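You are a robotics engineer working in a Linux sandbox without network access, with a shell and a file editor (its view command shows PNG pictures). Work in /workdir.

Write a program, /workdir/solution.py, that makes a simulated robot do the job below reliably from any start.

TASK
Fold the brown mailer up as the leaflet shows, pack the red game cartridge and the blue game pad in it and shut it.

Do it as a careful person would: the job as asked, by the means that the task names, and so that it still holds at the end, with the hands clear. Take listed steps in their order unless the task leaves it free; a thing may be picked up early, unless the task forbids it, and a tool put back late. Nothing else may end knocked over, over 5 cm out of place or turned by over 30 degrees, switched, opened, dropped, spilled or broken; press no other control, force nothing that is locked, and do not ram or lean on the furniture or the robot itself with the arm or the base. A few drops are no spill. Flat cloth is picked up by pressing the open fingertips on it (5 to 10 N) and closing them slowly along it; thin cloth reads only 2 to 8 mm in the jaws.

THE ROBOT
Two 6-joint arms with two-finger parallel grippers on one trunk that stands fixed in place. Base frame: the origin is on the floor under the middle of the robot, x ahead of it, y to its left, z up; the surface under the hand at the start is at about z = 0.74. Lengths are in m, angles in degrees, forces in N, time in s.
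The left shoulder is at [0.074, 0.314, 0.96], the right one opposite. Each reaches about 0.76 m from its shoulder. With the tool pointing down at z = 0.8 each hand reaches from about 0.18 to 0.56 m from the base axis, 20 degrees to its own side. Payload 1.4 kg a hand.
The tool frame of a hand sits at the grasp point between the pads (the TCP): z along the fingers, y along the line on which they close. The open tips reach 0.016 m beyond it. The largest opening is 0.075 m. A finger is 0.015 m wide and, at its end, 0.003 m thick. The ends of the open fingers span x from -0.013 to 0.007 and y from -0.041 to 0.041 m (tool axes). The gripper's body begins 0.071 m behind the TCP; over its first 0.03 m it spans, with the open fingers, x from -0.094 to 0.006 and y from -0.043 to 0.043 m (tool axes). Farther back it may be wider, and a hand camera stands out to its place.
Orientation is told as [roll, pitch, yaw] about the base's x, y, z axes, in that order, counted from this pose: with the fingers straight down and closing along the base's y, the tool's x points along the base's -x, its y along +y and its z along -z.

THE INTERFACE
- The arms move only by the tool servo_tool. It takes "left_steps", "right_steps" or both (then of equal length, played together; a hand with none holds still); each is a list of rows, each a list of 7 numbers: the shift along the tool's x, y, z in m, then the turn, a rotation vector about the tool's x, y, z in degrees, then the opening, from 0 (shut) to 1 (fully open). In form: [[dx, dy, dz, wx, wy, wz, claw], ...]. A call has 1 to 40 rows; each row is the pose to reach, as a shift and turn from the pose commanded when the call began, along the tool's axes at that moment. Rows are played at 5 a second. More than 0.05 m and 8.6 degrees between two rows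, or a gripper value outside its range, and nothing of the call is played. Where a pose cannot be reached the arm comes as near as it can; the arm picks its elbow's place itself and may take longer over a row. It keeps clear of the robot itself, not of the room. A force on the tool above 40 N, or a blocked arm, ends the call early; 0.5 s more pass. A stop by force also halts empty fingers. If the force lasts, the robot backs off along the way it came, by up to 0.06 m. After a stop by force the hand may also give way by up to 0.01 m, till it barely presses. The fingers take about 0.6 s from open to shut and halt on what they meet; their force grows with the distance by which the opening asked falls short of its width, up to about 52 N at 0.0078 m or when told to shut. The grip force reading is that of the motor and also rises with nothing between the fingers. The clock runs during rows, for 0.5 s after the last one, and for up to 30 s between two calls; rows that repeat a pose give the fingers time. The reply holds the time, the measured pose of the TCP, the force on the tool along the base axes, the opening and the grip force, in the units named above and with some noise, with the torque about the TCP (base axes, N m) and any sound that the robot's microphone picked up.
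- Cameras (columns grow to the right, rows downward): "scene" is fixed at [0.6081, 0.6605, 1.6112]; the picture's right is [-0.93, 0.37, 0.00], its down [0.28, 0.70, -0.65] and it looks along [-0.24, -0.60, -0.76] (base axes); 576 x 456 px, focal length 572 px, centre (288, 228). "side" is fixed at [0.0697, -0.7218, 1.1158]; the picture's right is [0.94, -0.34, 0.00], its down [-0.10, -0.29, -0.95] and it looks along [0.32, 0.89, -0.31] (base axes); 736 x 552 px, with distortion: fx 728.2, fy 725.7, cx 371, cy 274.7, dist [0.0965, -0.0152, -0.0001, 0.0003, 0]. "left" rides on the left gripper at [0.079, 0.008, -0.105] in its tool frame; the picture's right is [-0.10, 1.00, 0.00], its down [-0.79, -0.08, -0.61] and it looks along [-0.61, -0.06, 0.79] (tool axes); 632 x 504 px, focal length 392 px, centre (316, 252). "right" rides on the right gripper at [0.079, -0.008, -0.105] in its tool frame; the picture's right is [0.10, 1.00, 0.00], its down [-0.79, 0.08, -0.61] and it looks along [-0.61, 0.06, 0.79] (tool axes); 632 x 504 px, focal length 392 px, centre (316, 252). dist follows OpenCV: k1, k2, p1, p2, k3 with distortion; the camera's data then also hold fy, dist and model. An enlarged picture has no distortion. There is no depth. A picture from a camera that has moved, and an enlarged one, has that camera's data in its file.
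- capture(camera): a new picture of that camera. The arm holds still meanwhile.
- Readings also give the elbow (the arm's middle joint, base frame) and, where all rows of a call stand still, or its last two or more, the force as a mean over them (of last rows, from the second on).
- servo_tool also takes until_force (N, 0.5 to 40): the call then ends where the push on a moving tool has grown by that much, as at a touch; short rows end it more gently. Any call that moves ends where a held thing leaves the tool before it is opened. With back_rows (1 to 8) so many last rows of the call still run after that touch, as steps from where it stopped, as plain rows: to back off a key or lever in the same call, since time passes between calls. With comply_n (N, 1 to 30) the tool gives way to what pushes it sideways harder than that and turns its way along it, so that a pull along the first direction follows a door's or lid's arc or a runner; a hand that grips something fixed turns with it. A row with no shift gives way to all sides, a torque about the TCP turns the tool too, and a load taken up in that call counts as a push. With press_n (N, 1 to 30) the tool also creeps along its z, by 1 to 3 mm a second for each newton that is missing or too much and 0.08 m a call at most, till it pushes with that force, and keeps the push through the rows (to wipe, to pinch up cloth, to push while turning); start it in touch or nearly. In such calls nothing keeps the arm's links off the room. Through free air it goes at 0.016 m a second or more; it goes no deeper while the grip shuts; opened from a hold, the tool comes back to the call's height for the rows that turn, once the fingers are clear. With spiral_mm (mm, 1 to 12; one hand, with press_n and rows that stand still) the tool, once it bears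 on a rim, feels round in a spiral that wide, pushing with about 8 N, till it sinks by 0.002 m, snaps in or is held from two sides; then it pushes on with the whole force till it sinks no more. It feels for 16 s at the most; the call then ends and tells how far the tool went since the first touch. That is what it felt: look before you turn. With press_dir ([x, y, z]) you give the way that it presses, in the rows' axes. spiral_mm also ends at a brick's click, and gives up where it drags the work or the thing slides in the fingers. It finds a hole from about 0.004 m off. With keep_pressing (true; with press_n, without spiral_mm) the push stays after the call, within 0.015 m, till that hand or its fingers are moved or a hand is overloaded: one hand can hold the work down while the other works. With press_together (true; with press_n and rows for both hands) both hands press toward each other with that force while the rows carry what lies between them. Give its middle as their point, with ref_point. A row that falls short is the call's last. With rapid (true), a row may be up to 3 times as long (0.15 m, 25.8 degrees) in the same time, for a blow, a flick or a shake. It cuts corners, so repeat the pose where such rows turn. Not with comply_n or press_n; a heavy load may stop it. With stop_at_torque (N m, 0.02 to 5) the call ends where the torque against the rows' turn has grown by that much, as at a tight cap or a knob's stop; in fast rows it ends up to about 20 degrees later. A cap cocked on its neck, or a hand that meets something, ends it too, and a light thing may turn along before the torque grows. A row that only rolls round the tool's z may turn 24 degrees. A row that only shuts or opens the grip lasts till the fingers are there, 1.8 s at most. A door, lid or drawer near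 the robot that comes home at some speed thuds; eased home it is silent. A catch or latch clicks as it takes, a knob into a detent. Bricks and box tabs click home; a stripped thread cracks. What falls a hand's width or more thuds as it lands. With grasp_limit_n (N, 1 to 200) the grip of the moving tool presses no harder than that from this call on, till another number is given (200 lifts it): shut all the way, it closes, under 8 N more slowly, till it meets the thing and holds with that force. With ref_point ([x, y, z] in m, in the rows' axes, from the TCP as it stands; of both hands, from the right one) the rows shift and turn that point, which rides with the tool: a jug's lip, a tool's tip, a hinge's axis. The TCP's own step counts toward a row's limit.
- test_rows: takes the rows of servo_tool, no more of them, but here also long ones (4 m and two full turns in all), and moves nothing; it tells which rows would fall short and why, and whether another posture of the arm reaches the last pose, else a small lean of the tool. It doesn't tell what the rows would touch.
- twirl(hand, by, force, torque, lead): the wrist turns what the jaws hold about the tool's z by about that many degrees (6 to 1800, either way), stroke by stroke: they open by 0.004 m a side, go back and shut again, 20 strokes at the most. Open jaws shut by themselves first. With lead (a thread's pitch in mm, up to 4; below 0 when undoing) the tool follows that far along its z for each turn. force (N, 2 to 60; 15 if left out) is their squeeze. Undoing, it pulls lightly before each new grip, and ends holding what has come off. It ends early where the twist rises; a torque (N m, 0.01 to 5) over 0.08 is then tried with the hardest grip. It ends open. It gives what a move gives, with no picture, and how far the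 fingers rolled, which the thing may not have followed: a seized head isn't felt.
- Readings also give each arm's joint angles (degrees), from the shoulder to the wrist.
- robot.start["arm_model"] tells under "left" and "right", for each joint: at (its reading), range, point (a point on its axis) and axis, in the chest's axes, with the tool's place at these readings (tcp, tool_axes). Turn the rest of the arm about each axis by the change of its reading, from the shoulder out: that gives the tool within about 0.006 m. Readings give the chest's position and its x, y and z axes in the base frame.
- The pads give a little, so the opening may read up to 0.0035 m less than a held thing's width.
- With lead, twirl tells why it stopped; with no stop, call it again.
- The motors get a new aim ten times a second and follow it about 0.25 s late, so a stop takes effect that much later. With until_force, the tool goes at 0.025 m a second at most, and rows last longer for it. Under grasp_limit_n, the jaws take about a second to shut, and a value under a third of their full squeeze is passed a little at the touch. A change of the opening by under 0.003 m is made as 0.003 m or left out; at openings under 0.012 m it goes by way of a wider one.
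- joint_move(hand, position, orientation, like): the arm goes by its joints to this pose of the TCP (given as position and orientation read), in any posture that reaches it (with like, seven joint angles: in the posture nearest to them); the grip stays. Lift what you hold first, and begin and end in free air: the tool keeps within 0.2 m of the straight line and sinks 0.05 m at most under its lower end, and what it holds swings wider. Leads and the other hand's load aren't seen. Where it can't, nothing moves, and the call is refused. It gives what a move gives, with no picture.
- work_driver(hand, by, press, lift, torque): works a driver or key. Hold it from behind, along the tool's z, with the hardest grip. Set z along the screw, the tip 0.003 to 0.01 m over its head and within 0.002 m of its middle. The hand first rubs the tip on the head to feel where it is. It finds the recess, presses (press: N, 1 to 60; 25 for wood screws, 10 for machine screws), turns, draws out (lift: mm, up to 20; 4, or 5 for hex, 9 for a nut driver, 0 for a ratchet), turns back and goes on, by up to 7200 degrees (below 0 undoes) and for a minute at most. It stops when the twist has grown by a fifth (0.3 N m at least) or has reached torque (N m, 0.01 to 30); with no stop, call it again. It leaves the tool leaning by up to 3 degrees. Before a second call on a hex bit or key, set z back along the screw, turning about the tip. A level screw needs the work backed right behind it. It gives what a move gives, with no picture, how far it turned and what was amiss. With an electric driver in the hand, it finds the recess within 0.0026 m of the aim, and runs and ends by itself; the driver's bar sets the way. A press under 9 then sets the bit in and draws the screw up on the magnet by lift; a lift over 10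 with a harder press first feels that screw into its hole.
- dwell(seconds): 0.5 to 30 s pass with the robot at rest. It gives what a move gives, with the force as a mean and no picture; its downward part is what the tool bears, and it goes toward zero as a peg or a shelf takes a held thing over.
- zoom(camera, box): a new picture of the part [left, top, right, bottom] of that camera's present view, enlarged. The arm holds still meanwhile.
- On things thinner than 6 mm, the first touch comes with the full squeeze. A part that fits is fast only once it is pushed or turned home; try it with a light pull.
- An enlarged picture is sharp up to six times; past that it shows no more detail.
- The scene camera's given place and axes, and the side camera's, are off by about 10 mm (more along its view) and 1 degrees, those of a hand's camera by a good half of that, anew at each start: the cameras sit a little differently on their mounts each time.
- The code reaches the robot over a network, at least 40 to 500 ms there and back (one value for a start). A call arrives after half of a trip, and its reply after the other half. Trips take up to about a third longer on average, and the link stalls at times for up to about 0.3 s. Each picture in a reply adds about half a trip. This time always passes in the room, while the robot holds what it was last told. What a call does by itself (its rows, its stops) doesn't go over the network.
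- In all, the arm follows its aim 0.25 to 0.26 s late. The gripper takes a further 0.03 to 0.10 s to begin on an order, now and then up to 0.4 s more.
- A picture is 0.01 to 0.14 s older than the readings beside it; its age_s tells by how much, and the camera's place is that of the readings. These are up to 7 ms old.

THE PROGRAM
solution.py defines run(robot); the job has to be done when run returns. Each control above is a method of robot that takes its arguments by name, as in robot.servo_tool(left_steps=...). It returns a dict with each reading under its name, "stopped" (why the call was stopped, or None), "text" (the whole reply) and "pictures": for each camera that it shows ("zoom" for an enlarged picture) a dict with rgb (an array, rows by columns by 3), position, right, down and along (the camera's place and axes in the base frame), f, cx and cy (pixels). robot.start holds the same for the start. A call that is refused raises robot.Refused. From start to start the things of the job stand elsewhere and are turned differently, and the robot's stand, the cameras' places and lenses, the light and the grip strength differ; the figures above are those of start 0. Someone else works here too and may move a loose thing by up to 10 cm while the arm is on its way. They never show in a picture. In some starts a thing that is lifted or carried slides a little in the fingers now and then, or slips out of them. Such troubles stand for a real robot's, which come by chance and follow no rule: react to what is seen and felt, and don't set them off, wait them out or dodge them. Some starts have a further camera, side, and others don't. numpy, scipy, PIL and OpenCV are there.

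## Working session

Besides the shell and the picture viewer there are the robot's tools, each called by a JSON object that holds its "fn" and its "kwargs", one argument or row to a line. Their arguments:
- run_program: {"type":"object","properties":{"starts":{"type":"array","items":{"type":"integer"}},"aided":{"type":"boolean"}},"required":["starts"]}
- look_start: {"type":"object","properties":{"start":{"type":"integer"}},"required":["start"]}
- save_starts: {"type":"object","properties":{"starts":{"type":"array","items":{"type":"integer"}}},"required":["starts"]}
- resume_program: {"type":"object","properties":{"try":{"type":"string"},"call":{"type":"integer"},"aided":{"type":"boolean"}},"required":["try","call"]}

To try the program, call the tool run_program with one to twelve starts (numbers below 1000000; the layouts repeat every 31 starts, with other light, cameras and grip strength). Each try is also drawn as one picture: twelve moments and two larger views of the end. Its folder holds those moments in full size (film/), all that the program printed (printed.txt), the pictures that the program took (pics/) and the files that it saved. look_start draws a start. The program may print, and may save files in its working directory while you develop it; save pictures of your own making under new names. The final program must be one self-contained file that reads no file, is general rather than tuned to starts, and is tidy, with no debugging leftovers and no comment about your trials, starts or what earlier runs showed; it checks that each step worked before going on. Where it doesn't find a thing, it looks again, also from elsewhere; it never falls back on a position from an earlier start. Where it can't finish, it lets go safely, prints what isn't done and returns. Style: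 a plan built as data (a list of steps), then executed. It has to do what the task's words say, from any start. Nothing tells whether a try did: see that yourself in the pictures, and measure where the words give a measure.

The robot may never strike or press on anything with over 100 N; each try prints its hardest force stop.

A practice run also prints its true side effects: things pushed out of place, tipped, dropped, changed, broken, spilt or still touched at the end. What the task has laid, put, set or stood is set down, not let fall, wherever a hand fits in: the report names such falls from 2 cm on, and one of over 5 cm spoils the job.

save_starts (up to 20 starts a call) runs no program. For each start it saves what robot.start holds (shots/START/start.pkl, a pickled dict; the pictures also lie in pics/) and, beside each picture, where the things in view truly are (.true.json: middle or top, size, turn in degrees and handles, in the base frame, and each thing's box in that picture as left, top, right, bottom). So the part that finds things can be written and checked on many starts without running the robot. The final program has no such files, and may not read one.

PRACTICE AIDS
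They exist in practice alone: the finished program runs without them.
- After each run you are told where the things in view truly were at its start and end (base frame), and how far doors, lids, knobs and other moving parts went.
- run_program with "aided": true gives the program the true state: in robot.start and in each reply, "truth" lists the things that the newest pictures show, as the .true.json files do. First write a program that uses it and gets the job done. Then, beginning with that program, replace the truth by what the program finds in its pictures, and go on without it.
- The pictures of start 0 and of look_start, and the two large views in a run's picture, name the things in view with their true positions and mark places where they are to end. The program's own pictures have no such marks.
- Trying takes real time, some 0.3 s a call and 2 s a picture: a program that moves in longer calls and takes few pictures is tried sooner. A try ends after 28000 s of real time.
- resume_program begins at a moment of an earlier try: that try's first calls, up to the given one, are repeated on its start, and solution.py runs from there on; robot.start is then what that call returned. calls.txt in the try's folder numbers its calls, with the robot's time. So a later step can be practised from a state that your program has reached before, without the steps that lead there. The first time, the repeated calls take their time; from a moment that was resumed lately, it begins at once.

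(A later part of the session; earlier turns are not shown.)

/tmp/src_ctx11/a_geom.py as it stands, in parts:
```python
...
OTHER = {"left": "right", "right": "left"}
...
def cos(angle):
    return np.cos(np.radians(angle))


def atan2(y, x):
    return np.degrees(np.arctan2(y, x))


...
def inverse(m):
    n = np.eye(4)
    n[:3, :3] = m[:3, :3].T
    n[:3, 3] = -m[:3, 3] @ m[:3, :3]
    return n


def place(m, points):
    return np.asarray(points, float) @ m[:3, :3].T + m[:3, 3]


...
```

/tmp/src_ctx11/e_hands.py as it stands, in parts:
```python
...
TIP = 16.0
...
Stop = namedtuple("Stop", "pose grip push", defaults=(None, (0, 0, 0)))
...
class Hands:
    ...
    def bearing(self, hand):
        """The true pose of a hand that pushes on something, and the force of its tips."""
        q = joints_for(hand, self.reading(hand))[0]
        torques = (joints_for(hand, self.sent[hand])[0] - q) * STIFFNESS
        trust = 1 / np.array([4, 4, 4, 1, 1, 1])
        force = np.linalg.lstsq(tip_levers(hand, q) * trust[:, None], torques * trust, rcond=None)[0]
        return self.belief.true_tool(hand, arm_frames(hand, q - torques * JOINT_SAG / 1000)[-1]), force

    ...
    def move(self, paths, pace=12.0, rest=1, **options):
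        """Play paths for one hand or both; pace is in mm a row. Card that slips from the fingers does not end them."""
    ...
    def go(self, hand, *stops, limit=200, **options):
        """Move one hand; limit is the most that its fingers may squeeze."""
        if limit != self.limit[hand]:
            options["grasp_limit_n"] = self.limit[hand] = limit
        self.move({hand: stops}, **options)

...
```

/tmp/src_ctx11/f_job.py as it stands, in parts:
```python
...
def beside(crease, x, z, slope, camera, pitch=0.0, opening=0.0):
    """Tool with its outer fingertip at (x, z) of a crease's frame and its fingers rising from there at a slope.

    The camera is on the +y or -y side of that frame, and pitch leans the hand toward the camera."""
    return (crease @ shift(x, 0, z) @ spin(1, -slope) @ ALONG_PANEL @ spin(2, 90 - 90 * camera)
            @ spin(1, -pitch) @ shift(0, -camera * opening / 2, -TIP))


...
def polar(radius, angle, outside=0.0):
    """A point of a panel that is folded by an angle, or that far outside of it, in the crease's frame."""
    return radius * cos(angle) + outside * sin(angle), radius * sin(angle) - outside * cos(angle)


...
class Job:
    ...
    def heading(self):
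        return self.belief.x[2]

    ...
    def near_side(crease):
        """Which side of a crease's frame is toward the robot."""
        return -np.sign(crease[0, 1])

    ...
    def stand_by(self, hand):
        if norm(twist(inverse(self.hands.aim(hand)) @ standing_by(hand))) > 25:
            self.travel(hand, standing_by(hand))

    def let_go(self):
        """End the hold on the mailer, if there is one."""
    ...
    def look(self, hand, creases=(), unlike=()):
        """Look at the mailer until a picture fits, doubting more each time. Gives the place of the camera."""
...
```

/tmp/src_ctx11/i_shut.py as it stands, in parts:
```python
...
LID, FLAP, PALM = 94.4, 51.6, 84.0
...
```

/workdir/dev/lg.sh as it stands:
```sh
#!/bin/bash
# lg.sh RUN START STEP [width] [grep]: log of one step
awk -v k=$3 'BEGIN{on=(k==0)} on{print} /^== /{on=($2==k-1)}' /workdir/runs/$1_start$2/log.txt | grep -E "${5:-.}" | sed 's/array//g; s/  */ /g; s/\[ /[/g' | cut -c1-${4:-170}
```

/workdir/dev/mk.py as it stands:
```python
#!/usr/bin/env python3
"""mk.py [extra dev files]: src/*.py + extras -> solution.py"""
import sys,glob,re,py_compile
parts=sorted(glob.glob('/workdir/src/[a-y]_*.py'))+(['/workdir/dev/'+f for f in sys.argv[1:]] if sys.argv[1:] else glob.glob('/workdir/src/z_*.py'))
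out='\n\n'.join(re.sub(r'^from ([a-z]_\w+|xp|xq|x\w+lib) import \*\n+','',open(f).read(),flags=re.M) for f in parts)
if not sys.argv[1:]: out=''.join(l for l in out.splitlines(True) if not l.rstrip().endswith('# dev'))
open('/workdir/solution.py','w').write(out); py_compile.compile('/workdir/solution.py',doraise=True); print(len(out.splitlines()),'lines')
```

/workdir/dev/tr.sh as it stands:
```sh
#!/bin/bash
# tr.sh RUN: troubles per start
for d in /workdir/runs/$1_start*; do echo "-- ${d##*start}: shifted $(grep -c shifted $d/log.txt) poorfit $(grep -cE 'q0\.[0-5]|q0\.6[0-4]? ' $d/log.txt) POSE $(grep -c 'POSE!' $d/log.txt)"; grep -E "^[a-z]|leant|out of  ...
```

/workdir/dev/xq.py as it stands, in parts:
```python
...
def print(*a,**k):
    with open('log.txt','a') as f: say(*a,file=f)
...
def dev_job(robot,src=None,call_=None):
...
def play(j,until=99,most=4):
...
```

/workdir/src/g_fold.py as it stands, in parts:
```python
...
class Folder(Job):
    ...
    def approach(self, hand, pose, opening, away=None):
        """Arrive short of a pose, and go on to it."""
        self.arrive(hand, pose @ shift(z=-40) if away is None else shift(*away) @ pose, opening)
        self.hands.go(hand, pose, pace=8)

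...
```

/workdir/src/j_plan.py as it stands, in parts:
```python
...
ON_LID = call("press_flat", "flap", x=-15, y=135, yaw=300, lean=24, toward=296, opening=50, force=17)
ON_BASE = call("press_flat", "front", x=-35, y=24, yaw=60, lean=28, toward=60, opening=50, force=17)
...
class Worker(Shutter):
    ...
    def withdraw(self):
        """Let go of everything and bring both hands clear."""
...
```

```bash
cd /workdir && cp -r src /tmp/src_059 && dev/tr.sh 059 140; dev/lg.sh 059 83 5 170
```

```text
-- 103: shifted 3 poorfit 0 POSE 0
pack the cartridge: the red game cartridge is not in the fingers
-- 112: shifted 4 poorfit 3 POSE 3
lift the flap's edge: the flap stands at 1 degrees
raise the front wall: the front stands at 1 degrees
-- 113: shifted 6 poorfit 0 POSE 0
lift the flap's edge: the flap stands at 1 degrees
raise the front wall: the front stands at 1 degrees
pack the pad: the blue game pad is not in the fingers
-- 83: shifted 2 poorfit 0 POSE 2
clear the cartridge away: the red game cartridge is not in the fingers
raise the front wall: the front stands at 0 degrees
-- 84: shifted 6 poorfit 2 POSE 0
-- 86: shifted 4 poorfit 2 POSE 0
-- 87: shifted 4 poorfit 0 POSE 0
-- 88: shifted 3 poorfit 1 POSE 0
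-- 90: shifted 7 poorfit 1 POSE 0
-- 91: shifted 3 poorfit 1 POSE 0
-- 96: shifted 3 poorfit 0 POSE 0
-- 98: shifted 5 poorfit 1 POSE 0
raise the front wall: stopped in row 9 (right hand): the force on the tool passed its limit at 40 N
 see#131 r q1.0 d[-4.9 3.2 0.8] e[5.5 -16.7 -2.8]
 shifted
 see#133 r q0.98 d[-0.7 0.9 0.1] e[4.9 -15.8 -2.7]
 see#140 l q1.0 d[1. -0.1 0.2] e[5.8 -15.9 -2.5]
 #142 seat r56 b-2 y-1 Fr-9.7 Ft-4.6 op30.7 | fla 32.5
 #143 lift r61 b108 y-11 Fr-0.0 Ft0.9 op30.0 | y 17 yaw -176
 #144 again r36 b11 y-4 Fr0.2 Ft0.5 op30.0 | 
 #145 sweep 23 r38 b55 y-5 Fr1.0 Ft0.5 op30.0 | 
 #146 sweep 77 r44 b80 y-1 Fr1.0 Ft-0.0 op30.0 | 
 #147 sweep 102 r46 b105 y-1 Fr0.4 Ft-0.7 op30.0 | 
 #148 sweep 112 r45 b113 y-1 Fr0.3 Ft-0.5 op30.0 | 
 see#155 l q1.0 d[-1.1 0.9 0.5] e[4.7 -15. -3. ] fro 64>-3~1.5(0.0)
 see#157 l q0.94 d[-0.1 0.2 0.1] e[4.7 -14.8 -3. ] fro -3>0~0.5(0.0)
raise the front wall: the front stands at 0 degrees
 see#160 l q0.96 d[-0.3 -1.2 -0.1] e[4.4 -16. -3. ] fro 0>-0~0.6(0.0)
 see#162 l q1.0 d[0.2 0.1 0. ] e[4.6 -15.8 -3. ] fro -0>-0~0.5(0.0)
 see#167 r q0.99 d[-0.5 -0.1 -0.2] e[4.1 -16. -3.2]
 see#172 l q1.0 d[0.3 -0.4 0. ] e[4.4 -16.3 -3.2]
 #174 seat r57 b-1 y1 Fr-9.8 Ft-4.9 op30.6 | y 18
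 #175 lift r59 b103 y-8 Fr0.9 Ft-1.2 op30.0 | y 16
 #176 again r36 b15 y-5 Fr-0.1 Ft-0.4 op30.0 | 
 #177 sweep 23 r38 b56 y-5 Fr1.1 Ft0.4 op30.0 | 
 #178 sweep 78 r45 b81 y0 Fr0.3 Ft0.2 op30.0 | 
 #179 sweep 103 r47 b102 y-2 Fr-1.1 Ft1.4 op30.0 | 
 #180 sweep 112 r48 b116 y-2 Fr0.1 Ft0.2 op30.0 | 
 see#187 l q1.0 d[-1. 0.4 0.6] e[4.4 -14.9 -2.6] fro 66>-3~1.4(0.2)
 see#189 l q0.95 d[0.2 0. 0. ] e[4.6 -14.9 -2.6] fro -3>0~0.5(0.2)
raise the front wall: the front stands at 0 degrees
 see#192 l q0.94 d[-0.3 -1.5 -0.2] e[4.3 -16.4 -2.7] fro 0>-0~0.6(0.2)
 see#194 l q1.0 d[-0. 0.1 0. ] e[4.3 -16.3 -2.7] fro -0>-0~0.5(0.2)
 see#197 r q0.98 d[-0.1 0.6 -0.1] e[4.2 -15.6 -2.8]
 see#202 l q1.0 d[0.4 -1. 0. ] e[4.6 -16.7 -2.8]
 #204 seat r57 b-2 y0 Fr-9.8 Ft-4.8 op30.6 | x 359 y 17
 #205 lift r66 b114 y-16 Fr-0.4 Ft2.0 op29.9 | y 16
 #206 again r37 b12 y-5 Fr-0.2 Ft0.2 op29.9 | 
 #207 sweep 23 r40 b56 y-4 Fr-0.1 Ft0.3 op29.9 | 
 #208 sweep 78 r44 b79 y2 Fr0.5 Ft0.1 op29.9 | 
 #209 sweep 101 r46 b101 y0 Fr-0.3 Ft0.4 op29.9 | 
 #210 sweep 112 r47 b113 y-1 Fr-0.2 Ft0.5 op29.9 | 
 see#217 l q0.84 d[-0.7 1.3 0.4] e[3.9 -14.4 -2.4] fro 64>26~1.7(0.0)!
 see#219 l q1.0 d[-0.1 -0.3 0. ] e[3.8 -14.7 -2.4] fro 26>0~0.5(0.0)
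raise the front wall: the front stands at 0 degrees
END FAILED raise the front wall: Trouble('the front stands at 0 degrees') 5 [359. 16. -176.] fla 32
```

```bash
cd /workdir && for s in 84 86 87 88 90 91 96 98 103 112 113 83; do echo "-- $s"; for k in 4 5; do dev/lg.sh 059 $s $k 110 "seat|lift r|again|^==" | sed 's/op[0-9.]* //' | tr '\n' ' ' | cut -c1-420; echo; done; done
```

```text
-- 84
 #89 seat r51 b1 y3 Fr-10.5 Ft-5.9 | Rwin 0.3 x 364 til 0  #90 lift r48 b33 y9 Fr-12.1 Ft6.8 | fla 30 x 359 y -3 yaw -180  #91 again r44 b3 y-0 Fr-2.7 Ft-0.0 | fla 9.9 == 4 lift the flap's edge ck101 t=184 cpu=17 [359. -3. -180.] fla 31  

 #124 seat r58 b-1 y1 Fr-10.2 Ft-5.1 | fla 30.8  #125 lift r58 b30 y1 Fr-13.6 Ft6.0 | fro 31.8  #126 again r54 b4 y-1 Fr-4.5 Ft-1.6 | fro 12 == 5 raise the front wall ck139 t=255 cpu=23 [359. -2. -180.] fro 63 fla 31  

-- 86
 #102 seat r51 b0 y3 Fr-10.4 Ft-5.5 | Rfroear -10.3 y -4  #103 lift r49 b33 y4 Fr-13.3 Ft6.2 | fla 31.1 x 411 y -2 yaw 179 til 0  #104 again r45 b1 y-0 Fr-2.9 Ft0.4 | fla 11.3 == 4 lift the flap's edge ck114 t=222 cpu=20 [411. -2. 179.] fla 28 Rfroear -10  

 #128 seat r58 b-1 y-0 Fr-10.2 Ft-5.2 | fla 28.4 Rfroear -1.9 y -1  #129 lift r54 b113 y-6 Fr2.0 Ft-0.8 | Rfroear -4.6 fro 4.4 y -2  #130 again r57 b2 y1 Fr-4.1 Ft-0.6 |  == 5 raise the front wall ck143 t=278 cpu=24 [411. -2. 179.] fla 28 Rfroear -7 fro 63  

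-- 87
 #86 seat r52 b-2 y-2 Fr-9.9 Ft-4.7 | x 354 y 12  #87 lift r50 b34 y-3 Fr-13.7 Ft6.2 | fla 35.4 x 353 y 10 yaw 1  #88 again r45 b1 y0 Fr-2.7 Ft0.5 | fla 14.9 == 4 lift the flap's edge ck98 t=193 cpu=17 [353. 11. 1.] fla 31  

 #108 seat r60 b-1 y1 Fr-10.7 Ft-5.5 | fla 30.8 y 9 yaw 2  #109 lift r59 b26 y-0 Fr-13.7 Ft6.0 | fro 28.9 x 354  #110 again r57 b2 y0 Fr-4.5 Ft-1.0 | fro 10.3 == 5 raise the front wall ck123 t=242 cpu=20 [354. 9. 2.] fro 64 fla 31  

-- 88
 #80 seat r50 b0 y2 Fr-10.3 Ft-5.6 | x 372 y 7  #81 lift r49 b36 y4 Fr-13.6 Ft6.1 | fla 33.5 x 371 y 8 yaw -178  #82 again r44 b1 y-0 Fr-2.7 Ft0.2 | fla 12.3 == 4 lift the flap's edge ck93 t=179 cpu=16 [370. 8. -178.] fla 31  

 #105 seat r58 b-1 y1 Fr-10.1 Ft-5.2 | fla 31.4 x 370  #106 lift r56 b32 y3 Fr-13.0 Ft6.1 | fro 33.1 y 7  #107 again r53 b4 y-1 Fr-4.0 Ft-1.1 | fro 12.2 == 5 raise the front wall ck120 t=229 cpu=18 [371. 8. -178.] fro 63 fla 31  

-- 90
 #98 seat r51 b1 y2 Fr-10.7 Ft-5.8 | fro 0.2 Rwin 0.5 til 0  #99 lift r51 b26 y0 Fr-13.3 Ft6.2 | fla 24.7 y -3  #100 again r48 b1 y-0 Fr-3.7 Ft-0.4 | fla 6.6 == 4 lift the flap's edge ck111 t=235 cpu=16 [363. -4. -178.] Routwal -2 fla 34  

 #124 seat r59 b-1 y-0 Fr-10.3 Ft-5.3 | fla 34.3 x 363 y -4  #125 lift r58 b31 y0 Fr-13.7 Ft6.0 | fro 33.4 y -5  #126 again r55 b4 y-1 Fr-4.6 Ft-1.6 | fro 10.9 == 5 raise the front wall ck139 t=292 cpu=19 [363. -4. -178.] fro 63 fla 34  

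-- 91
 #94 seat r51 b-1 y-1 Fr-10.0 Ft-5.0 |   #95 lift r48 b34 y-3 Fr-13.0 Ft6.3 | fla 33 x 363 y 6 yaw 1  #96 again r43 b2 y1 Fr-2.3 Ft0.2 | fla 15.1 == 4 lift the flap's edge ck106 t=240 cpu=16 [363. 6. 1.] fla 30  

 #117 seat r58 b-1 y0 Fr-10.4 Ft-5.4 | fla 29.9 y 5  #118 lift r58 b28 y-1 Fr-13.1 Ft6.1 | fro 29.7 y 6  #119 again r54 b2 y-1 Fr-3.8 Ft-0.5 | fro 10.4 == 5 raise the front wall ck132 t=301 cpu=18 [363. 6. 1.] fro 65 fla 30  

-- 96
 #102 seat r50 b-3 y-1 Fr-9.6 Ft-4.6 |   #103 lift r49 b35 y-1 Fr-13.5 Ft6.2 | fla 36.8 y -6  #104 again r45 b2 y0 Fr-2.8 Ft-0.1 | fla 16 == 4 lift the flap's edge ck114 t=218 cpu=18 [363. -5. -2.] fla 30  

 #123 seat r59 b-1 y-0 Fr-10.5 Ft-5.4 | fla 30 y -5  #124 lift r57 b27 y-2 Fr-12.7 Ft6.4 | fro 28.3 y -4 yaw -3  #125 again r54 b3 y1 Fr-4.0 Ft-0.8 | fro 10.3 == 5 raise the front wall ck137 t=265 cpu=20 [363. -4. -3.] fro 63 fla 30  

-- 98
 #103 seat r50 b0 y-0 Fr-10.3 Ft-5.6 |   #104 lift r49 b35 y2 Fr-13.3 Ft6.2 | fla 32.1 x 368 y 18 yaw -176  #105 again r45 b3 y-1 Fr-3.1 Ft-0.4 | fla 11.9 == 4 lift the flap's edge ck116 t=219 cpu=17 [368. 17. -176.] fla 28  

 #132 seat r57 b-0 y1 Fr-10.3 Ft-5.5 | fla 28 y 17  #157 seat r58 b-0 y0 Fr-10.5 Ft-5.6 | yaw -175  #158 lift r58 b100 y-8 Fr1.1 Ft1.0 | fro 4.3 x 367 y 14 yaw -174  #159 again r54 b3 y2 Fr-3.7 Ft-0.6 | fro 6 == 5 raise the front wall ck172 t=329 cpu=24 [367. 14. -174.] fro 64 fla 28  

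-- 103
 #79 seat r50 b-1 y1 Fr-9.9 Ft-5.1 | yaw -179  #80 lift r49 b36 y2 Fr-13.5 Ft6.1 | fla 35.3 x 361 y 8 yaw -178  #81 again r45 b2 y0 Fr-2.8 Ft-0.2 | fla 15.1 == 4 lift the flap's edge ck90 t=192 cpu=16 [361. 8. -178.] fla 30  

 #102 seat r58 b-1 y1 Fr-10.3 Ft-5.3 | fla 30.2  #103 lift r57 b31 y3 Fr-13.1 Ft6.1 | fro 32 x 360 y 6 yaw -177  #104 again r53 b3 y-0 Fr-3.5 Ft-0.5 | fro 11.1 x 361 == 5 raise the front wall ck117 t=252 cpu=18 [361. 7. -177.] fro 65 fla 30  

-- 112
 #69 seat r53 b1 y-3 Fr-11.0 Ft-6.0 | x 350 y -9  #70 lift r45 b111 y1 Fr1.0 Ft-0.4 | x 345 y -13 yaw 0  #71 again r49 b1 y-1 Fr-3.6 Ft0.3 | x 344  #110 seat r54 b-1 y-4 Fr-10.8 Ft-5.6 | x 341 y 0  #111 lift r41 b103 y5 Fr1.8 Ft0.0 | fla 2.6 x 337 y -3 yaw -3  #112 again r50 b-0 y-0 Fr-3.9 Ft0.5 | fla 3.7 == 4 lift the flap's edge ck123 t=254 cpu=22 [336. -3. -3.] fla 33  

 #136 seat r59 b-1 y0 Fr-10.8 Ft-5.8 | fla 32.6 y -4  #137 lift r63 b107 y21 Fr0.4 Ft1.3 | y -5  #138 again r60 b0 y-3 Fr-4.5 Ft-0.2 |   #168 seat r58 b-0 y1 Fr-11.0 Ft-5.9 | y -7  #169 lift r61 b99 y17 Fr0.1 Ft1.4 |   #170 again r59 b0 y-1 Fr-4.4 Ft-0.0 |   #203 seat r60 b-1 y-2 Fr-10.6 Ft-5.7 | x 338 y -9  #204 lift r60 b29 y-4 Fr-14.5 Ft5.7 | fro 31.4 yaw -2  #205 again r57 b0 y1 Fr-4.3 Ft0.2 | fro 9.1 == 5 raise 

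-- 113
 #89 seat r52 b-0 y-2 Fr-10.4 Ft-5.5 |   #90 lift r42 b113 y11 Fr1.7 Ft-0.3 | x 375 y 7 yaw 2  #91 again r48 b1 y0 Fr-3.5 Ft0.1 |   #117 seat r51 b-0 y-1 Fr-10.4 Ft-5.4 |   #118 lift r43 b106 y15 Fr1.5 Ft-0.1 | x 374 y 4  #119 again r47 b-0 y2 Fr-3.2 Ft0.9 |   #147 seat r50 b-1 y-1 Fr-10.0 Ft-5.1 |   #148 lift r47 b35 y1 Fr-12.4 Ft6.6 | fla 33.3 y -1  #149 again r44 b3 y1 Fr-2.8 Ft0.1 | fla 10.8 == 4 lift the flap's 

 #171 seat r59 b-0 y-0 Fr-10.8 Ft-5.6 | fla 26  #172 lift r58 b107 y15 Fr0.6 Ft0.4 |   #173 again r59 b0 y-2 Fr-4.5 Ft-0.3 |   #212 seat r58 b-0 y-1 Fr-10.6 Ft-5.6 |   #213 lift r55 b98 y11 Fr0.6 Ft0.9 | x 373 y 10  #214 again r59 b1 y-0 Fr-4.7 Ft-0.3 |   #243 seat r59 b-1 y1 Fr-10.4 Ft-5.3 | y 8 yaw 3  #244 lift r48 b112 y14 Fr3.5 Ft-1.3 | fro 5.1 y 10  #245 again r57 b1 y1 Fr-4.2 Ft0.4 |  == 5 raise the front wall 

-- 83
 #115 seat r51 b-0 y2 Fr-10.4 Ft-5.5 | y 15  #116 lift r42 b112 y-0 Fr1.8 Ft-0.4 | fla 3.7 x 360 y 18 yaw -177  #117 again r48 b2 y0 Fr-3.8 Ft-0.4 |  == 4 lift the flap's edge ck128 t=212 cpu=20 [360. 18. -177.] fla 32  

 #142 seat r56 b-2 y-1 Fr-9.7 Ft-4.6 | fla 32.5  #143 lift r61 b108 y-11 Fr-0.0 Ft0.9 | y 17 yaw -176  #144 again r36 b11 y-4 Fr0.2 Ft0.5 |   #174 seat r57 b-1 y1 Fr-9.8 Ft-4.9 | y 18  #175 lift r59 b103 y-8 Fr0.9 Ft-1.2 | y 16  #176 again r36 b15 y-5 Fr-0.1 Ft-0.4 |   #204 seat r57 b-2 y0 Fr-9.8 Ft-4.8 | x 359 y 17  #205 lift r66 b114 y-16 Fr-0.4 Ft2.0 | y 16  #206 again r37 b12 y-5 Fr-0.2 Ft0.2 |  
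```

```bash
cd /workdir && cat > dev/y5.py <<'E'
from xq import *
def run(robot):
    j=dev_job(robot); j.teach=False; j.patience=3; play(j,4); hands=j.hands
    V=[(70,10,.4,0,9),(70,7,0,0,9),(70,5,0,0,9),(70,10,0,0,2),(60,10,0,0,9),(60,6,0,0,9),(50,8,0,0,9),(70,8,0,12,9),(77,7,0,0,9),(70,10,0,0,9),(70,10,.4,0,9),(70,7,0,0,2),(62,8,0,0,2)]
    for slope,P,G,pitch,pace in V:
        for _ in range(4):
            try:
                j.leeway=3
                if not j.hold: ON_BASE(j)
                hand,(holder,held,weight,_)=OTHER[j.hold.hand],j.hold
                crease,opening,edge=j.crease('front',-35*np.sign(cos(j.heading()))),30,57
                camera=j.near_side(crease); tip=(0,camera*opening/2,TIP)
                at=lambda x,z: beside(crease,x,z,slope,camera,pitch,opening)
                force=lambda x,z: crease[:3,:3]@(x,0,z)
                brace=lambda a:[Stop(held,None,force(a,-weight))]
                j.approach(hand,at(edge+13,10),opening,(0,0,6))
                print('VAR',slope,P,G,pitch,pace)
                hands.move({hand:[at(edge+11,3),Stop(at(edge+5,-1),None,force(0,-2)),Stop(at(edge,-1),None,force(-2,-5)),Stop(at(edge,-1),None,force(-P,-5))],holder:brace(0.6*P)},pace=7,rest=0)
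                def N(t):
                    p,f=hands.bearing(hand); p=inverse(crease)@p
                    print(f'  {t} tip',place(p,tip),'sl %.0f'%(atan2(-p[2,2],-p[0,2])),'F',f@crease[:3,:3],'front',j.robot.ang.get('front'))
                N('seat')
                hands.go(hand,*[Stop(at(*polar(edge,a,1)),None,force(*polar(-min(P+G*a,14),a,-0.45*a))) for a in (1,8,12)],pace=pace,rest=0); N(12)
                hands.go(hand,Stop(at(*polar(edge,6,1)),None,force(-3,2)),pace=12,rest=0)
                hands.move({hand:[at(edge+3,8),at(edge+15,16)],holder:brace(0)},pace=14,rest=0)
                break
            except Shifted: pass
            except Trouble as e: print('TROUBLE',e); j.withdraw(); j.look(j.worker); break
    j.withdraw()
E
python3 dev/mk.py xq.py y5.py
```

```text
2113 lines
```

{"fn": "run_program", "kwargs": {
  "starts": [83,112,113],
  "aided": true
}}

```text
start 83: the program ran to its end; ended at 347 s after 213 calls; force stops 1, the hardest at 40 N; side effects: none; picture: runs/060_start83/film.png
truly, at the start (base frame, m): brown mailer middle [0.489, -0.01, 0.741], turned 168.0 degrees; red game cartridge middle [0.323, 0.312, 0.748], turned 149.0 degrees; brown mailer inside top [0.488, -0.014, 0.743], turned 168.0 degrees; blue game pad middle [0.477, -0.34, 0.748], turned -41.0 degrees; brown mailer right lid wing middle [0.366, -0.142, 0.741], turned to 0.0 degrees (shut 90.0, open 0.0); brown mailer right back ear middle [0.374, -0.064, 0.741], turned to 0.0 degrees (shut 90.0, open 0.0); brown mailer right wall top middle [0.348, 0.02, 0.741], turned to -0.0 degrees (shut 90.0, open 0.0); brown mailer right inner wall middle [0.317, 0.027, 0.741], turned to -0.0 degrees (shut 90.0, open 0.0); brown mailer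 right outer wall middle [0.379, 0.014, 0.741], turned to -0.0 degrees (shut 90.0, open 0.0); brown mailer lid middle [0.457, -0.161, 0.741], turned to -0.0 degrees (shut 90.0, open 0.0); brown mailer back wall middle [0.473, -0.086, 0.741], turned to -0.0 degrees (shut 90.0, open 0.0); brown mailer right front ear middle [0.406, 0.086, 0.741], turned to -0.0 degrees (shut 90.0, open 0.0); brown mailer tuck flap middle [0.442, -0.232, 0.741], turned to -0.0 degrees (shut 90.0, open 0.0); brown mailer left lid wing middle [0.548, -0.18, 0.741], turned to 0.0 degrees (shut 90.0, open 0.0); brown mailer front wall middle [0.505, 0.066, 0.741], turned to 0.0 degrees (shut 90.0, open 0.0); brown mailer left back ear middle [0.572, -0.106, 0.741], turned to 0.0 degrees (shut 90.0, open 0.0)
truly, at the end (base frame, m): brown mailer middle [0.364, 0.014, 0.742], turned -177.0 degrees; red game cartridge middle [0.34, 0.354, 0.748], turned 123.0 degrees; brown mailer inside top [0.364, 0.01, 0.743], turned -177.0 degrees; blue game pad middle [0.455, -0.355, 0.748], turned -87.0 degrees; brown mailer tuck flap middle [0.376, -0.213, 0.742], turned to 0.1 degrees (shut 90.0, open 0.0); brown mailer right lid wing middle [0.279, -0.146, 0.742], turned to 0.1 degrees (shut 90.0, open 0.0); brown mailer lid middle [0.372, -0.141, 0.742], turned to -0.1 degrees (shut 90.0, open 0.0); brown mailer left lid wing middle [0.465, -0.135, 0.742], turned to 0.0 degrees (shut 90.0, open 0.0); brown mailer right back ear middle [0.267, -0.068, 0.742], turned to 0.2 degrees (shut 90.0, open 0.0); brown mailer back wall middle [0.368, -0.064, 0.742], turned to 0.1 degrees (shut 90.0, open 0.0); brown mailer right front ear middle [0.258, 0.084, 0.742], turned to 0.0 degrees (shut 90.0, open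 0.0); brown mailer front wall middle [0.359, 0.091, 0.742], turned to 0.6 degrees (shut 90.0, open 0.0); brown mailer left back ear middle [0.469, -0.057, 0.742], turned to 0.2 degrees (shut 90.0, open 0.0); brown mailer left front ear middle [0.46, 0.096, 0.742], turned to 0.0 degrees (shut 90.0, open 0.0); brown mailer right outer wall middle [0.251, 0.007, 0.742], turned to 0.1 degrees (shut 90.0, open 0.0); brown mailer right wall top middle [0.219, 0.006, 0.742], turned to -0.0 degrees (shut 90.0, open 0.0)
truly, parts that move: brown mailer right lid wing turns from 90 (shut) to 0 (open) degrees: 0 at the start, 0 to 0.1 on the way, 0.1 at the end; brown mailer right back ear turns from 90 (shut) to 0 (open) degrees: 0 at the start, 0 to 0.2 on the way, 0.2 at the end; brown mailer right wall top turns from 90 (shut) to 0 (open) degrees: -0 at the start, -0 to -0 on the way, -0 at the end; brown mailer right inner wall turns from 90 (shut) to 0 (open) degrees: -0 at the start, -0 to -0 on the way, -0 at the end; brown mailer right outer wall turns from 90 (shut) to 0 (open) degrees: -0 at the start, -0 to 0.1 on the way, 0.1 at the end; brown mailer lid turns from 90 (shut) to 0 (open) degrees: -0 at the start, -0.1 to -0 on the way, -0.1 at the end; brown mailer back wall turns from 90 (shut) to 0 (open) degrees: -0 at the start, -0 to 0.1 on the way, 0.1 at the end; brown mailer right front ear turns from 90 (shut) to 0 (open) degrees: -0 at the start, -0.1 to -0 on the way, 0 at the end
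ok 4

start 112: the program ran to its end; ended at 381 s after 206 calls; force stops 2, the hardest at 40 N; side effects: none; picture: runs/060_start112/film.png
truly, at the start (base frame, m): brown mailer middle [0.414, -0.121, 0.741], turned 15.0 degrees; red game cartridge middle [0.396, 0.212, 0.748], turned -127.0 degrees; brown mailer inside top [0.413, -0.117, 0.743], turned 15.0 degrees; blue game pad middle [0.356, -0.405, 0.748], turned 168.0 degrees; brown mailer left lid wing middle [0.284, 0.005, 0.741], turned to 0.0 degrees (shut 90.0, open 0.0); brown mailer left front ear middle [0.336, -0.221, 0.741], turned to -0.0 degrees (shut 90.0, open 0.0); brown mailer left wall top middle [0.274, -0.158, 0.741], turned to -0.0 degrees (shut 90.0, open 0.0); brown mailer left outer wall middle [0.305, -0.15, 0.741], turned to -0.0 degrees (shut 90.0, open 0.0); brown mailer left inner wall middle [0.243, -0.166, 0.741], turned to -0.0 degrees (shut 90.0, open 0.0); brown mailer left back ear middle [0.296, -0.073, 0.741], turned to 0.0 degrees (shut 90.0, open 0.0); brown mailer lid middle [0.374, 0.029, 0.741], turned to -0.0 degrees (shut 90.0, open 0.0); brown mailer tuck flap middle [0.355, 0.099, 0.741], turned to -0.0 degrees (shut 90.0, open 0.0); brown mailer front wall middle [0.434, -0.196, 0.741], turned to 0.0 degrees (shut 90.0, open 0.0); brown mailer back wall middle [0.394, -0.045, 0.741], turned to -0.0 degrees (shut 90.0, open 0.0); brown mailer right lid wing middle [0.464, 0.052, 0.741], turned to 0.0 degrees (shut 90.0, open 0.0); brown mailer right back ear middle [0.492, -0.021, 0.741], turned to 0.0 degrees (shut 90.0, open 0.0)
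truly, at the end (base frame, m): brown mailer middle [0.349, -0.008, 0.742], turned 1.0 degrees; red game cartridge middle [0.447, 0.336, 0.748], turned -90.0 degrees; brown mailer inside top [0.348, -0.004, 0.743], turned 1.0 degrees; blue game pad middle [0.356, -0.405, 0.748], turned 168.0 degrees; brown mailer tuck flap middle [0.345, 0.219, 0.742], turned to 0.1 degrees (shut 90.0, open 0.0); brown mailer left lid wing middle [0.253, 0.145, 0.742], turned to 0.1 degrees (shut 90.0, open 0.0); brown mailer lid middle [0.346, 0.147, 0.742], turned to -0.1 degrees (shut 90.0, open 0.0); brown mailer right lid wing middle [0.439, 0.148, 0.742], turned to 0.1 degrees (shut 90.0, open 0.0); brown mailer left front ear middle [0.248, -0.086, 0.742], turned to 0.0 degrees (shut 90.0, open 0.0); brown mailer front wall middle [0.35, -0.085, 0.742], turned to 0.3 degrees (shut 90.0, open 0.0); brown mailer left back ear middle [0.246, 0.067, 0.742], turned to 0.1 degrees (shut 90.0, open 0.0); brown mailer back wall middle [0.347, 0.07, 0.742], turned to 0.0 degrees (shut 90.0, open 0.0); brown mailer right front ear middle [0.451, -0.083, 0.742], turned to 0.1 degrees (shut 90.0, open 0.0); brown mailer right back ear middle [0.449, 0.07, 0.742], turned to 0.1 degrees (shut 90.0, open 0.0); brown mailer left outer wall middle [0.236, -0.009, 0.742], turned to 0.0 degrees (shut 90.0, open 0.0); brown mailer left wall top middle [0.204, -0.01, 0.742], turned to -0.0 degrees (shut 90.0, open 0.0)
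truly, parts that move: brown mailer left lid wing turns from 90 (shut) to 0 (open) degrees: 0 at the start, 0 to 0.1 on the way, 0.1 at the end; brown mailer left front ear turns from 90 (shut) to 0 (open) degrees: -0 at the start, -0.2 to -0 on the way, 0 at the end; brown mailer left wall top turns from 90 (shut) to 0 (open) degrees: -0 at the start, -0 to -0 on the way, -0 at the end; brown mailer left outer wall turns from 90 (shut) to 0 (open) degrees: -0 at the start, -0 to 0.1 on the way, 0 at the end; brown mailer left inner wall turns from 90 (shut) to 0 (open) degrees: -0 at the start, -0 to -0 on the way, -0 at the end; brown mailer left back ear turns from 90 (shut) to 0 (open) degrees: 0 at the start, 0 to 0.1 on the way, 0.1 at the end; brown mailer lid turns from 90 (shut) to 0 (open) degrees: -0 at the start, -0.1 to -0 on the way, -0.1 at the end; brown mailer tuck flap turns from 90 (shut) to 0 (open) degrees: -0 at the start, -0 to 0.2 on the way, 0.1 at the end
ok 4

start 113: the program ran to its end; ended at 362 s after 200 calls; force stops 1, the hardest at 40 N; side effects: none; picture: runs/060_start113/film.png
truly, at the start (base frame, m): brown mailer middle [0.368, 0.044, 0.741], turned 68.0 degrees; red game cartridge middle [0.555, 0.196, 0.748], turned -163.0 degrees; brown mailer inside top [0.365, 0.046, 0.743], turned 68.0 degrees; blue game pad middle [0.42, -0.369, 0.748], turned -49.0 degrees; brown mailer left inner wall middle [0.302, -0.119, 0.741], turned to -0.0 degrees (shut 90.0, open 0.0); brown mailer left wall top middle [0.314, -0.09, 0.741], turned to -0.0 degrees (shut 90.0, open 0.0); brown mailer left outer wall middle [0.326, -0.06, 0.741], turned to -0.0 degrees (shut 90.0, open 0.0); brown mailer left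 front ear middle [0.401, -0.078, 0.741], turned to -0.0 degrees (shut 90.0, open 0.0); brown mailer left back ear middle [0.26, -0.021, 0.741], turned to 0.0 degrees (shut 90.0, open 0.0); brown mailer front wall middle [0.44, 0.015, 0.741], turned to 0.0 degrees (shut 90.0, open 0.0); brown mailer left lid wing middle [0.19, 0.016, 0.741], turned to 0.0 degrees (shut 90.0, open 0.0); brown mailer back wall middle [0.296, 0.074, 0.741], turned to -0.0 degrees (shut 90.0, open 0.0); folded yellow t-shirt middle [0.536, 0.725, 0.771], turned -89.0 degrees; folded yellow t-shirt middle [0.528, 0.717, 0.75], turned -91.0 degrees; brown mailer lid middle [0.225, 0.102, 0.741], turned to -0.0 degrees (shut 90.0, open 0.0); brown mailer right front ear middle [0.477, 0.11, 0.741], turned to -0.0 degrees (shut 90.0, open 0.0)
truly, at the end (base frame, m): brown mailer middle [0.376, 0.011, 0.742], turned 3.0 degrees; red game cartridge middle [0.516, 0.357, 0.748], turned -89.0 degrees; brown mailer inside top [0.375, 0.015, 0.743], turned 3.0 degrees; blue game pad middle [0.42, -0.369, 0.748], turned -49.0 degrees; brown mailer tuck flap middle [0.363, 0.238, 0.742], turned to 0.1 degrees (shut 90.0, open 0.0); brown mailer left lid wing middle [0.274, 0.16, 0.742], turned to 0.1 degrees (shut 90.0, open 0.0); brown mailer lid middle [0.367, 0.165, 0.742], turned to -0.1 degrees (shut 90.0, open 0.0); brown mailer right lid wing middle [0.46, 0.17, 0.742], turned to -0.0 degrees (shut 90.0, open 0.0); brown mailer left front ear middle [0.279, -0.071, 0.742], turned to 0.0 degrees (shut 90.0, open 0.0); brown mailer front wall middle [0.38, -0.067, 0.742], turned to 0.7 degrees (shut 90.0, open 0.0); brown mailer left back ear middle [0.27, 0.082, 0.742], turned to 0.2 degrees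 (shut 90.0, open 0.0); brown mailer back wall middle [0.371, 0.089, 0.742], turned to 0.1 degrees (shut 90.0, open 0.0); brown mailer right back ear middle [0.472, 0.093, 0.742], turned to 0.0 degrees (shut 90.0, open 0.0); brown mailer right front ear middle [0.481, -0.06, 0.742], turned to 0.1 degrees (shut 90.0, open 0.0); brown mailer left outer wall middle [0.263, 0.005, 0.742], turned to 0.1 degrees (shut 90.0, open 0.0); brown mailer left wall top middle [0.231, 0.003, 0.742], turned to -0.0 degrees (shut 90.0, open 0.0)
truly, parts that move: brown mailer left inner wall turns from 90 (shut) to 0 (open) degrees: -0 at the start, -0 to -0 on the way, -0 at the end; brown mailer left wall top turns from 90 (shut) to 0 (open) degrees: -0 at the start, -0 to -0 on the way, -0 at the end; brown mailer left outer wall turns from 90 (shut) to 0 (open) degrees: -0 at the start, -0 to 0.1 on the way, 0.1 at the end; brown mailer left front ear turns from 90 (shut) to 0 (open) degrees: -0 at the start, -0.1 to -0 on the way, 0 at the end; brown mailer left back ear turns from 90 (shut) to 0 (open) degrees: 0 at the start, 0 to 0.2 on the way, 0.2 at the end; brown mailer front wall turns from 90 (shut) to 0 (open) degrees: 0 at the start, 0 to 10.9 on the way, 0.7 at the end; brown mailer left lid wing turns from 90 (shut) to 0 (open) degrees: 0 at the start, 0 to 0.1 on the way, 0.1 at the end; brown mailer back wall turns from 90 (shut) to 0 (open) degrees: -0 at the start, -0 to 0.2 on the way, 0.1 at the end
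ok 4
```

```bash
cd /workdir; for s in 83 112 113; do echo == $s; grep -E "VAR|  seat|  [0-9]+ tip|TROUBLE" runs/060_start$s/log.txt | tr '\n' ' ' | sed 's/VAR/\nVAR/g; s/  */ /g; s/\[ /[/g; s/ tip//g; s/front/f/g' | cut -c1-170; echo; done
```

```text
== 83

VAR 70 10 0.4 0 9 seat [56.8 0.2 -1.7] sl 70 F [-9.9 0.1 -4.3] f -0.0 12 [-1.9 -0.9 34.4] sl 57 F [-2.6 -0.9 3.2] f 0.2 
VAR 70 7 0 0 9 seat [56.4 -0.3 -1.4] sl 70 F [-6.8 0.1 -4.5] f -0.0 12 [15.6 -4.5 33.9] sl 61 F [-1.4 -0.3 -0.1] f -0.0 
VAR 70 5 0 0 9 seat [57.8 -0.2 -1.1] sl 71 F [-5.3 0.1 -4.9] f -0.0 12 [20.7 -6.7 31.5] sl 61 F [-0.3 0.1 0.3] f 0.1 
VAR 70 10 0 0 2 seat [58.1 0.5 -1.4] sl 70 F [-10.3 -0. -4.9] f 0.0 12 [-0.1 -10.3 41.9] sl 57 F [-1.2 0. -0.3] f -0.0 
VAR 60 10 0 0 9 seat [57.7 -1.4 -0.8] sl 61 F [-10.6 0. -5.3] f -0.0 12 [7.1 -4.8 43.2] sl 48 F [-0.2 -0.1 0.5] f 0.6 
VAR 60 6 0 0 9 seat [57.1 0.3 -0.9] sl 60 F [-6.1 0.1 -4.9] f 0.4 12 [23.9 -2.6 33.6] sl 52 F [-0.9 -0.2 0.6] f -0.0 
VAR 50 8 0 0 9 seat [56.8 -1.6 -0.4] sl 50 F [-8.3 0. -5.3] f 0.1 12 [22.6 0.1 39.2] sl 40 F [-0.3 -0. 0.6] f -0.0 
VAR 70 8 0 12 9 TROUBLE stopped in row 9 (left hand): the force on the tool passed its limit at 40 N (the readings are from after the stop) 
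VAR 77 7 0 0 9 seat [57. -0.1 -0.8] sl 77 F [-7.1 0. -5.1] f -0.0 12 [56.3 0.5 12. ] sl 77 F [-8.1 -0. 3.1] f 13.8 
VAR 70 10 0 0 9 seat [57.4 0.8 -1.2] sl 70 F [-10.2 -0. -4.8] f -0.0 12 [32.9 1. 20. ] sl 65 F [-6.5 -0.7 2.6] f -0.0 
VAR 70 10 0.4 0 9 seat [57.6 -0.5 -1.2] sl 70 F [-10.2 0.1 -4.9] f 0.0 12 [13. 3. 25.6] sl 60 F [-5. -0.9 3.9] f 0.1 
VAR 70 7 0 0 2 seat [57.8 -0.9 -0.8] sl 70 F [-7.4 0.1 -5.2] f -0.0 12 [10.9 -8.8 34.5] sl 59 F [-0. -0.1 0.9] f -0.0 
VAR 62 8 0 0 2 seat [57.6 2. -0.1] sl 62 F [-8.6 -0.2 -5.8] f 0.0 12 [11.8 -5.4 36.9] sl 51 F [1.1 -0.1 2. ] f 0.6 

== 112

VAR 70 10 0.4 0 9 seat [56.8 -0.1 0. ] sl 70 F [-10.3 0. -5.4] f 0.0 12 [56.2 -2.8 12. ] sl 70 F [-15.3 0.5 1.3] f 12.9 
VAR 70 7 0 0 9 seat [56.6 2.2 0.2] sl 70 F [-7.4 -0.1 -5.6] f -0.0 12 [14.9 6.9 35.2] sl 60 F [-1.6 0.3 -0.7] f -0.0 
VAR 70 5 0 0 9 seat [57.2 2.3 0.1] sl 70 F [-5.4 -0.3 -5.4] f -0.0 12 [24.5 5.1 30.2] sl 62 F [-1.4 0.3 -0.4] f 0.3 
VAR 70 10 0 0 2 seat [57. 0.4 0.2] sl 70 F [-10.4 -0.1 -5.6] f -0.0 12 [56.2 -0.8 11.6] sl 70 F [-11.3 0.3 2.4] f 12.4 
VAR 60 10 0 0 9 TROUBLE stopped in row 9 (right hand): the force on the tool passed its limit at 40 N (the readings are from after the stop) 
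VAR 60 6 0 0 9 seat [56.7 1.9 0.7] sl 61 F [-6.6 -0.2 -5.6] f -0.0 12 [21.5 4. 35.5] sl 51 F [-0.3 0.2 0.2] f -0.0 
VAR 50 8 0 0 9 TROUBLE stopped in row 9 (right hand): the force on the tool passed its limit at 40 N (the readings are from after the stop) 
VAR 70 8 0 12 9 seat [57.2 -3.2 1. ] sl 70 F [-9. 0.5 -7.3] f 0.0 12 [31.1 0.9 22. ] sl 64 F [-4.7 0.8 2.3] f -0.0 
VAR 77 7 0 0 9 seat [57.6 0.3 -0.1] sl 77 F [-7.4 -0.1 -5.5] f -0.0 12 [56.8 -0.8 11.5] sl 77 F [-8.2 0.1 3.3] f 12.5 
VAR 70 10 0 0 9 seat [58.6 -0.4 -0.1] sl 71 F [-10.7 -0.1 -5.7] f 0.0 12 [58.2 -1.4 11.1] sl 70 F [-11.6 0.2 2.5] f 12.2 
VAR 70 10 0.4 0 9 seat [58.3 -1.1 0.3] sl 70 F [-10.7 0. -6. ] f -0.0 12 [58.3 -4. 10. ] sl 70 F [-15.3 0.5 2.3] f 11.1 
VAR 70 7 0 0 2 seat [57. 0.6 0.2] sl 70 F [-7.4 -0.1 -5.7] f -0.0 12 [13.4 5.9 32.2] sl 60 F [0. 0.4 1.1] f -0.0 
VAR 62 8 0 0 2 seat [57. 2.7 0.7] sl 63 F [-8.7 -0.3 -5.7] f -0.0 12 [14.2 5.3 36.9] sl 51 F [0.1 0. 0.9] f 0.3 

== 113

VAR 70 10 0.4 0 9 seat [57.2 0.2 -0.7] sl 70 F [-10.2 -0.2 -5. ] f 0.0 12 [57.1 0.6 9.9] sl 71 F [-14.9 -0.1 3. ] f 10.4 
VAR 70 7 0 0 9 seat [58. 0.3 -0.3] sl 70 F [-7.5 -0.1 -5.5] f 0.0 12 [17.4 12.4 31.6] sl 61 F [-1.9 0. 0.8] f -0.0 
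VAR 70 5 0 0 9 seat [58. -0.5 -0.1] sl 70 F [-5.5 -0. -5.7] f 0.0 12 [21.5 14.2 30.6] sl 62 F [-1. -0.1 0.6] f -0.0 
VAR 70 10 0 0 2 seat [57.8 0.5 -0.5] sl 71 F [-10.5 -0.1 -5.3] f 0.0 12 [57.7 0.3 10.6] sl 70 F [-11.4 -0.1 3.1] f 10.6 
VAR 60 10 0 0 9 seat [57. -0.2 0.1] sl 61 F [-10.4 -0. -5.4] f 0.0 12 [5.8 12.4 42.8] sl 48 F [0.3 -0. 1.1] f 0.7 
VAR 60 6 0 0 9 TROUBLE stopped in row 9 (right hand): the force on the tool passed its limit at 40 N (the readings are from after the stop) 
VAR 50 8 0 0 9 seat [57.2 0.1 0.5] sl 50 F [-8.7 0. -5.8] f 0.5 12 [20.9 6.4 39.2] sl 40 F [0.3 0. 0.9] f -0.0 
VAR 70 8 0 12 9 seat [58.1 -4.1 1.9] sl 70 F [-10. 1. -8.6] f -0.0 12 [59.6 -4.4 8.5] sl 71 F [-9.4 0.3 3.9] f 6.5 
VAR 77 7 0 0 9 seat [58.2 0.1 -0.4] sl 77 F [-7.5 -0. -5.4] f 0.1 12 [58. -0.6 10.5] sl 77 F [-8.3 0. 3.7] f 10.8 
VAR 70 10 0 0 9 seat [57.3 0.6 -0.2] sl 71 F [-10.4 -0.1 -5.3] f -0.0 TROUBLE stopped in row 7 (right hand): the arm was blocked 
VAR 70 10 0.4 0 9 seat [57.9 0.2 -0.2] sl 71 F [-10.6 -0.1 -5.5] f -0.0 12 [57.1 -0. 10.5] sl 70 F [-15.1 -0.1 2.6] f 10.9 
VAR 70 7 0 0 2 seat [57.4 0.7 0.3] sl 70 F [-7.5 -0.1 -5.7] f 0.0 12 [10. 16.6 35.5] sl 59 F [-0.5 -0. 0.5] f -0.0 
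VAR 62 8 0 0 2 seat [57.6 -0.8 0.2] sl 63 F [-8.7 0.1 -5.6] f -0.0 12 [11.7 12.4 38.6] sl 51 F [-0.2 0.1 0.7] f 0.7 
```

```bash
cd /workdir && cat > dev/y5.py <<'E'
from xq import *
def run(robot):
    j=dev_job(robot); j.teach=False; j.patience=3; play(j,4); hands=j.hands
    V=[('front',s,P,0,((1,8,12),)) for s,P in ((75,7),(78,7),(81,7),(84,7),(75,5),(78,5),(81,5),(84,5),(78,9))]
    V+=[('front',79,7,0,((1,8,16),(22,),(28,),(34,))),('flap',79,6,0.3,((1,8,16),(22,),(28,),(34,)))]
    for name,slope,P,G,lifts in V:
        if name=='flap': j.stand_by(OTHER[j.hold.hand]); j.let_go()
        for _ in range(4):
            try:
                j.leeway=3
                if not j.hold: (ON_BASE if name=='front' else ON_LID)(j)
                hand,(holder,held,weight,_)=OTHER[j.hold.hand],j.hold
                crease,opening,edge=j.crease(name,-35*np.sign(cos(j.heading()))*(name=='front')),30,57 if name=='front' else FLAP-1
                camera=j.near_side(crease); tip=(0,camera*opening/2,TIP)
                at=lambda x,z,a=0: beside(crease,x,z,slope+G*a,camera,0,opening)
                force=lambda x,z: crease[:3,:3]@(x,0,z)
                brace=lambda a:[Stop(held,None,force(a,-weight))]
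                j.approach(hand,at(edge+13,10),opening,(0,0,6))
                print('VAR',name[:2],slope,P)
                hands.move({hand:[at(edge+11,3),Stop(at(edge+5,-1),None,force(0,-2)),Stop(at(edge,-1),None,force(-2,-5)),Stop(at(edge,-1),None,force(-P,-5))],holder:brace(0.6*P)},pace=7,rest=0)
                def N(t):
                    p,f=hands.bearing(hand); p=inverse(crease)@p
                    print(f'  {t} tip',place(p,tip)[::2],(f@crease[:3,:3])[::2],j.robot.ang.get(name))
                N('seat')
                for lift in lifts:
                    hands.go(hand,*[Stop(at(*polar(edge,a,1),a),None,force(*polar(-P,a,-min(0.45*a,5.4)))) for a in lift],pace=9,rest=0); N(lift[-1])
                    a=lift[-1]
                hands.go(hand,Stop(at(*polar(edge,a/2,1)),None,force(-3,2)),pace=12,rest=0)
                hands.move({hand:[at(edge+3,8),at(edge+15,16)],holder:brace(0)},pace=14,rest=0)
                break
            except Shifted: pass
            except Trouble as e: print('TROUBLE',e); j.withdraw(); j.look(j.worker); break
    j.withdraw()
E
python3 dev/mk.py xq.py y5.py
```

```text
2117 lines
```

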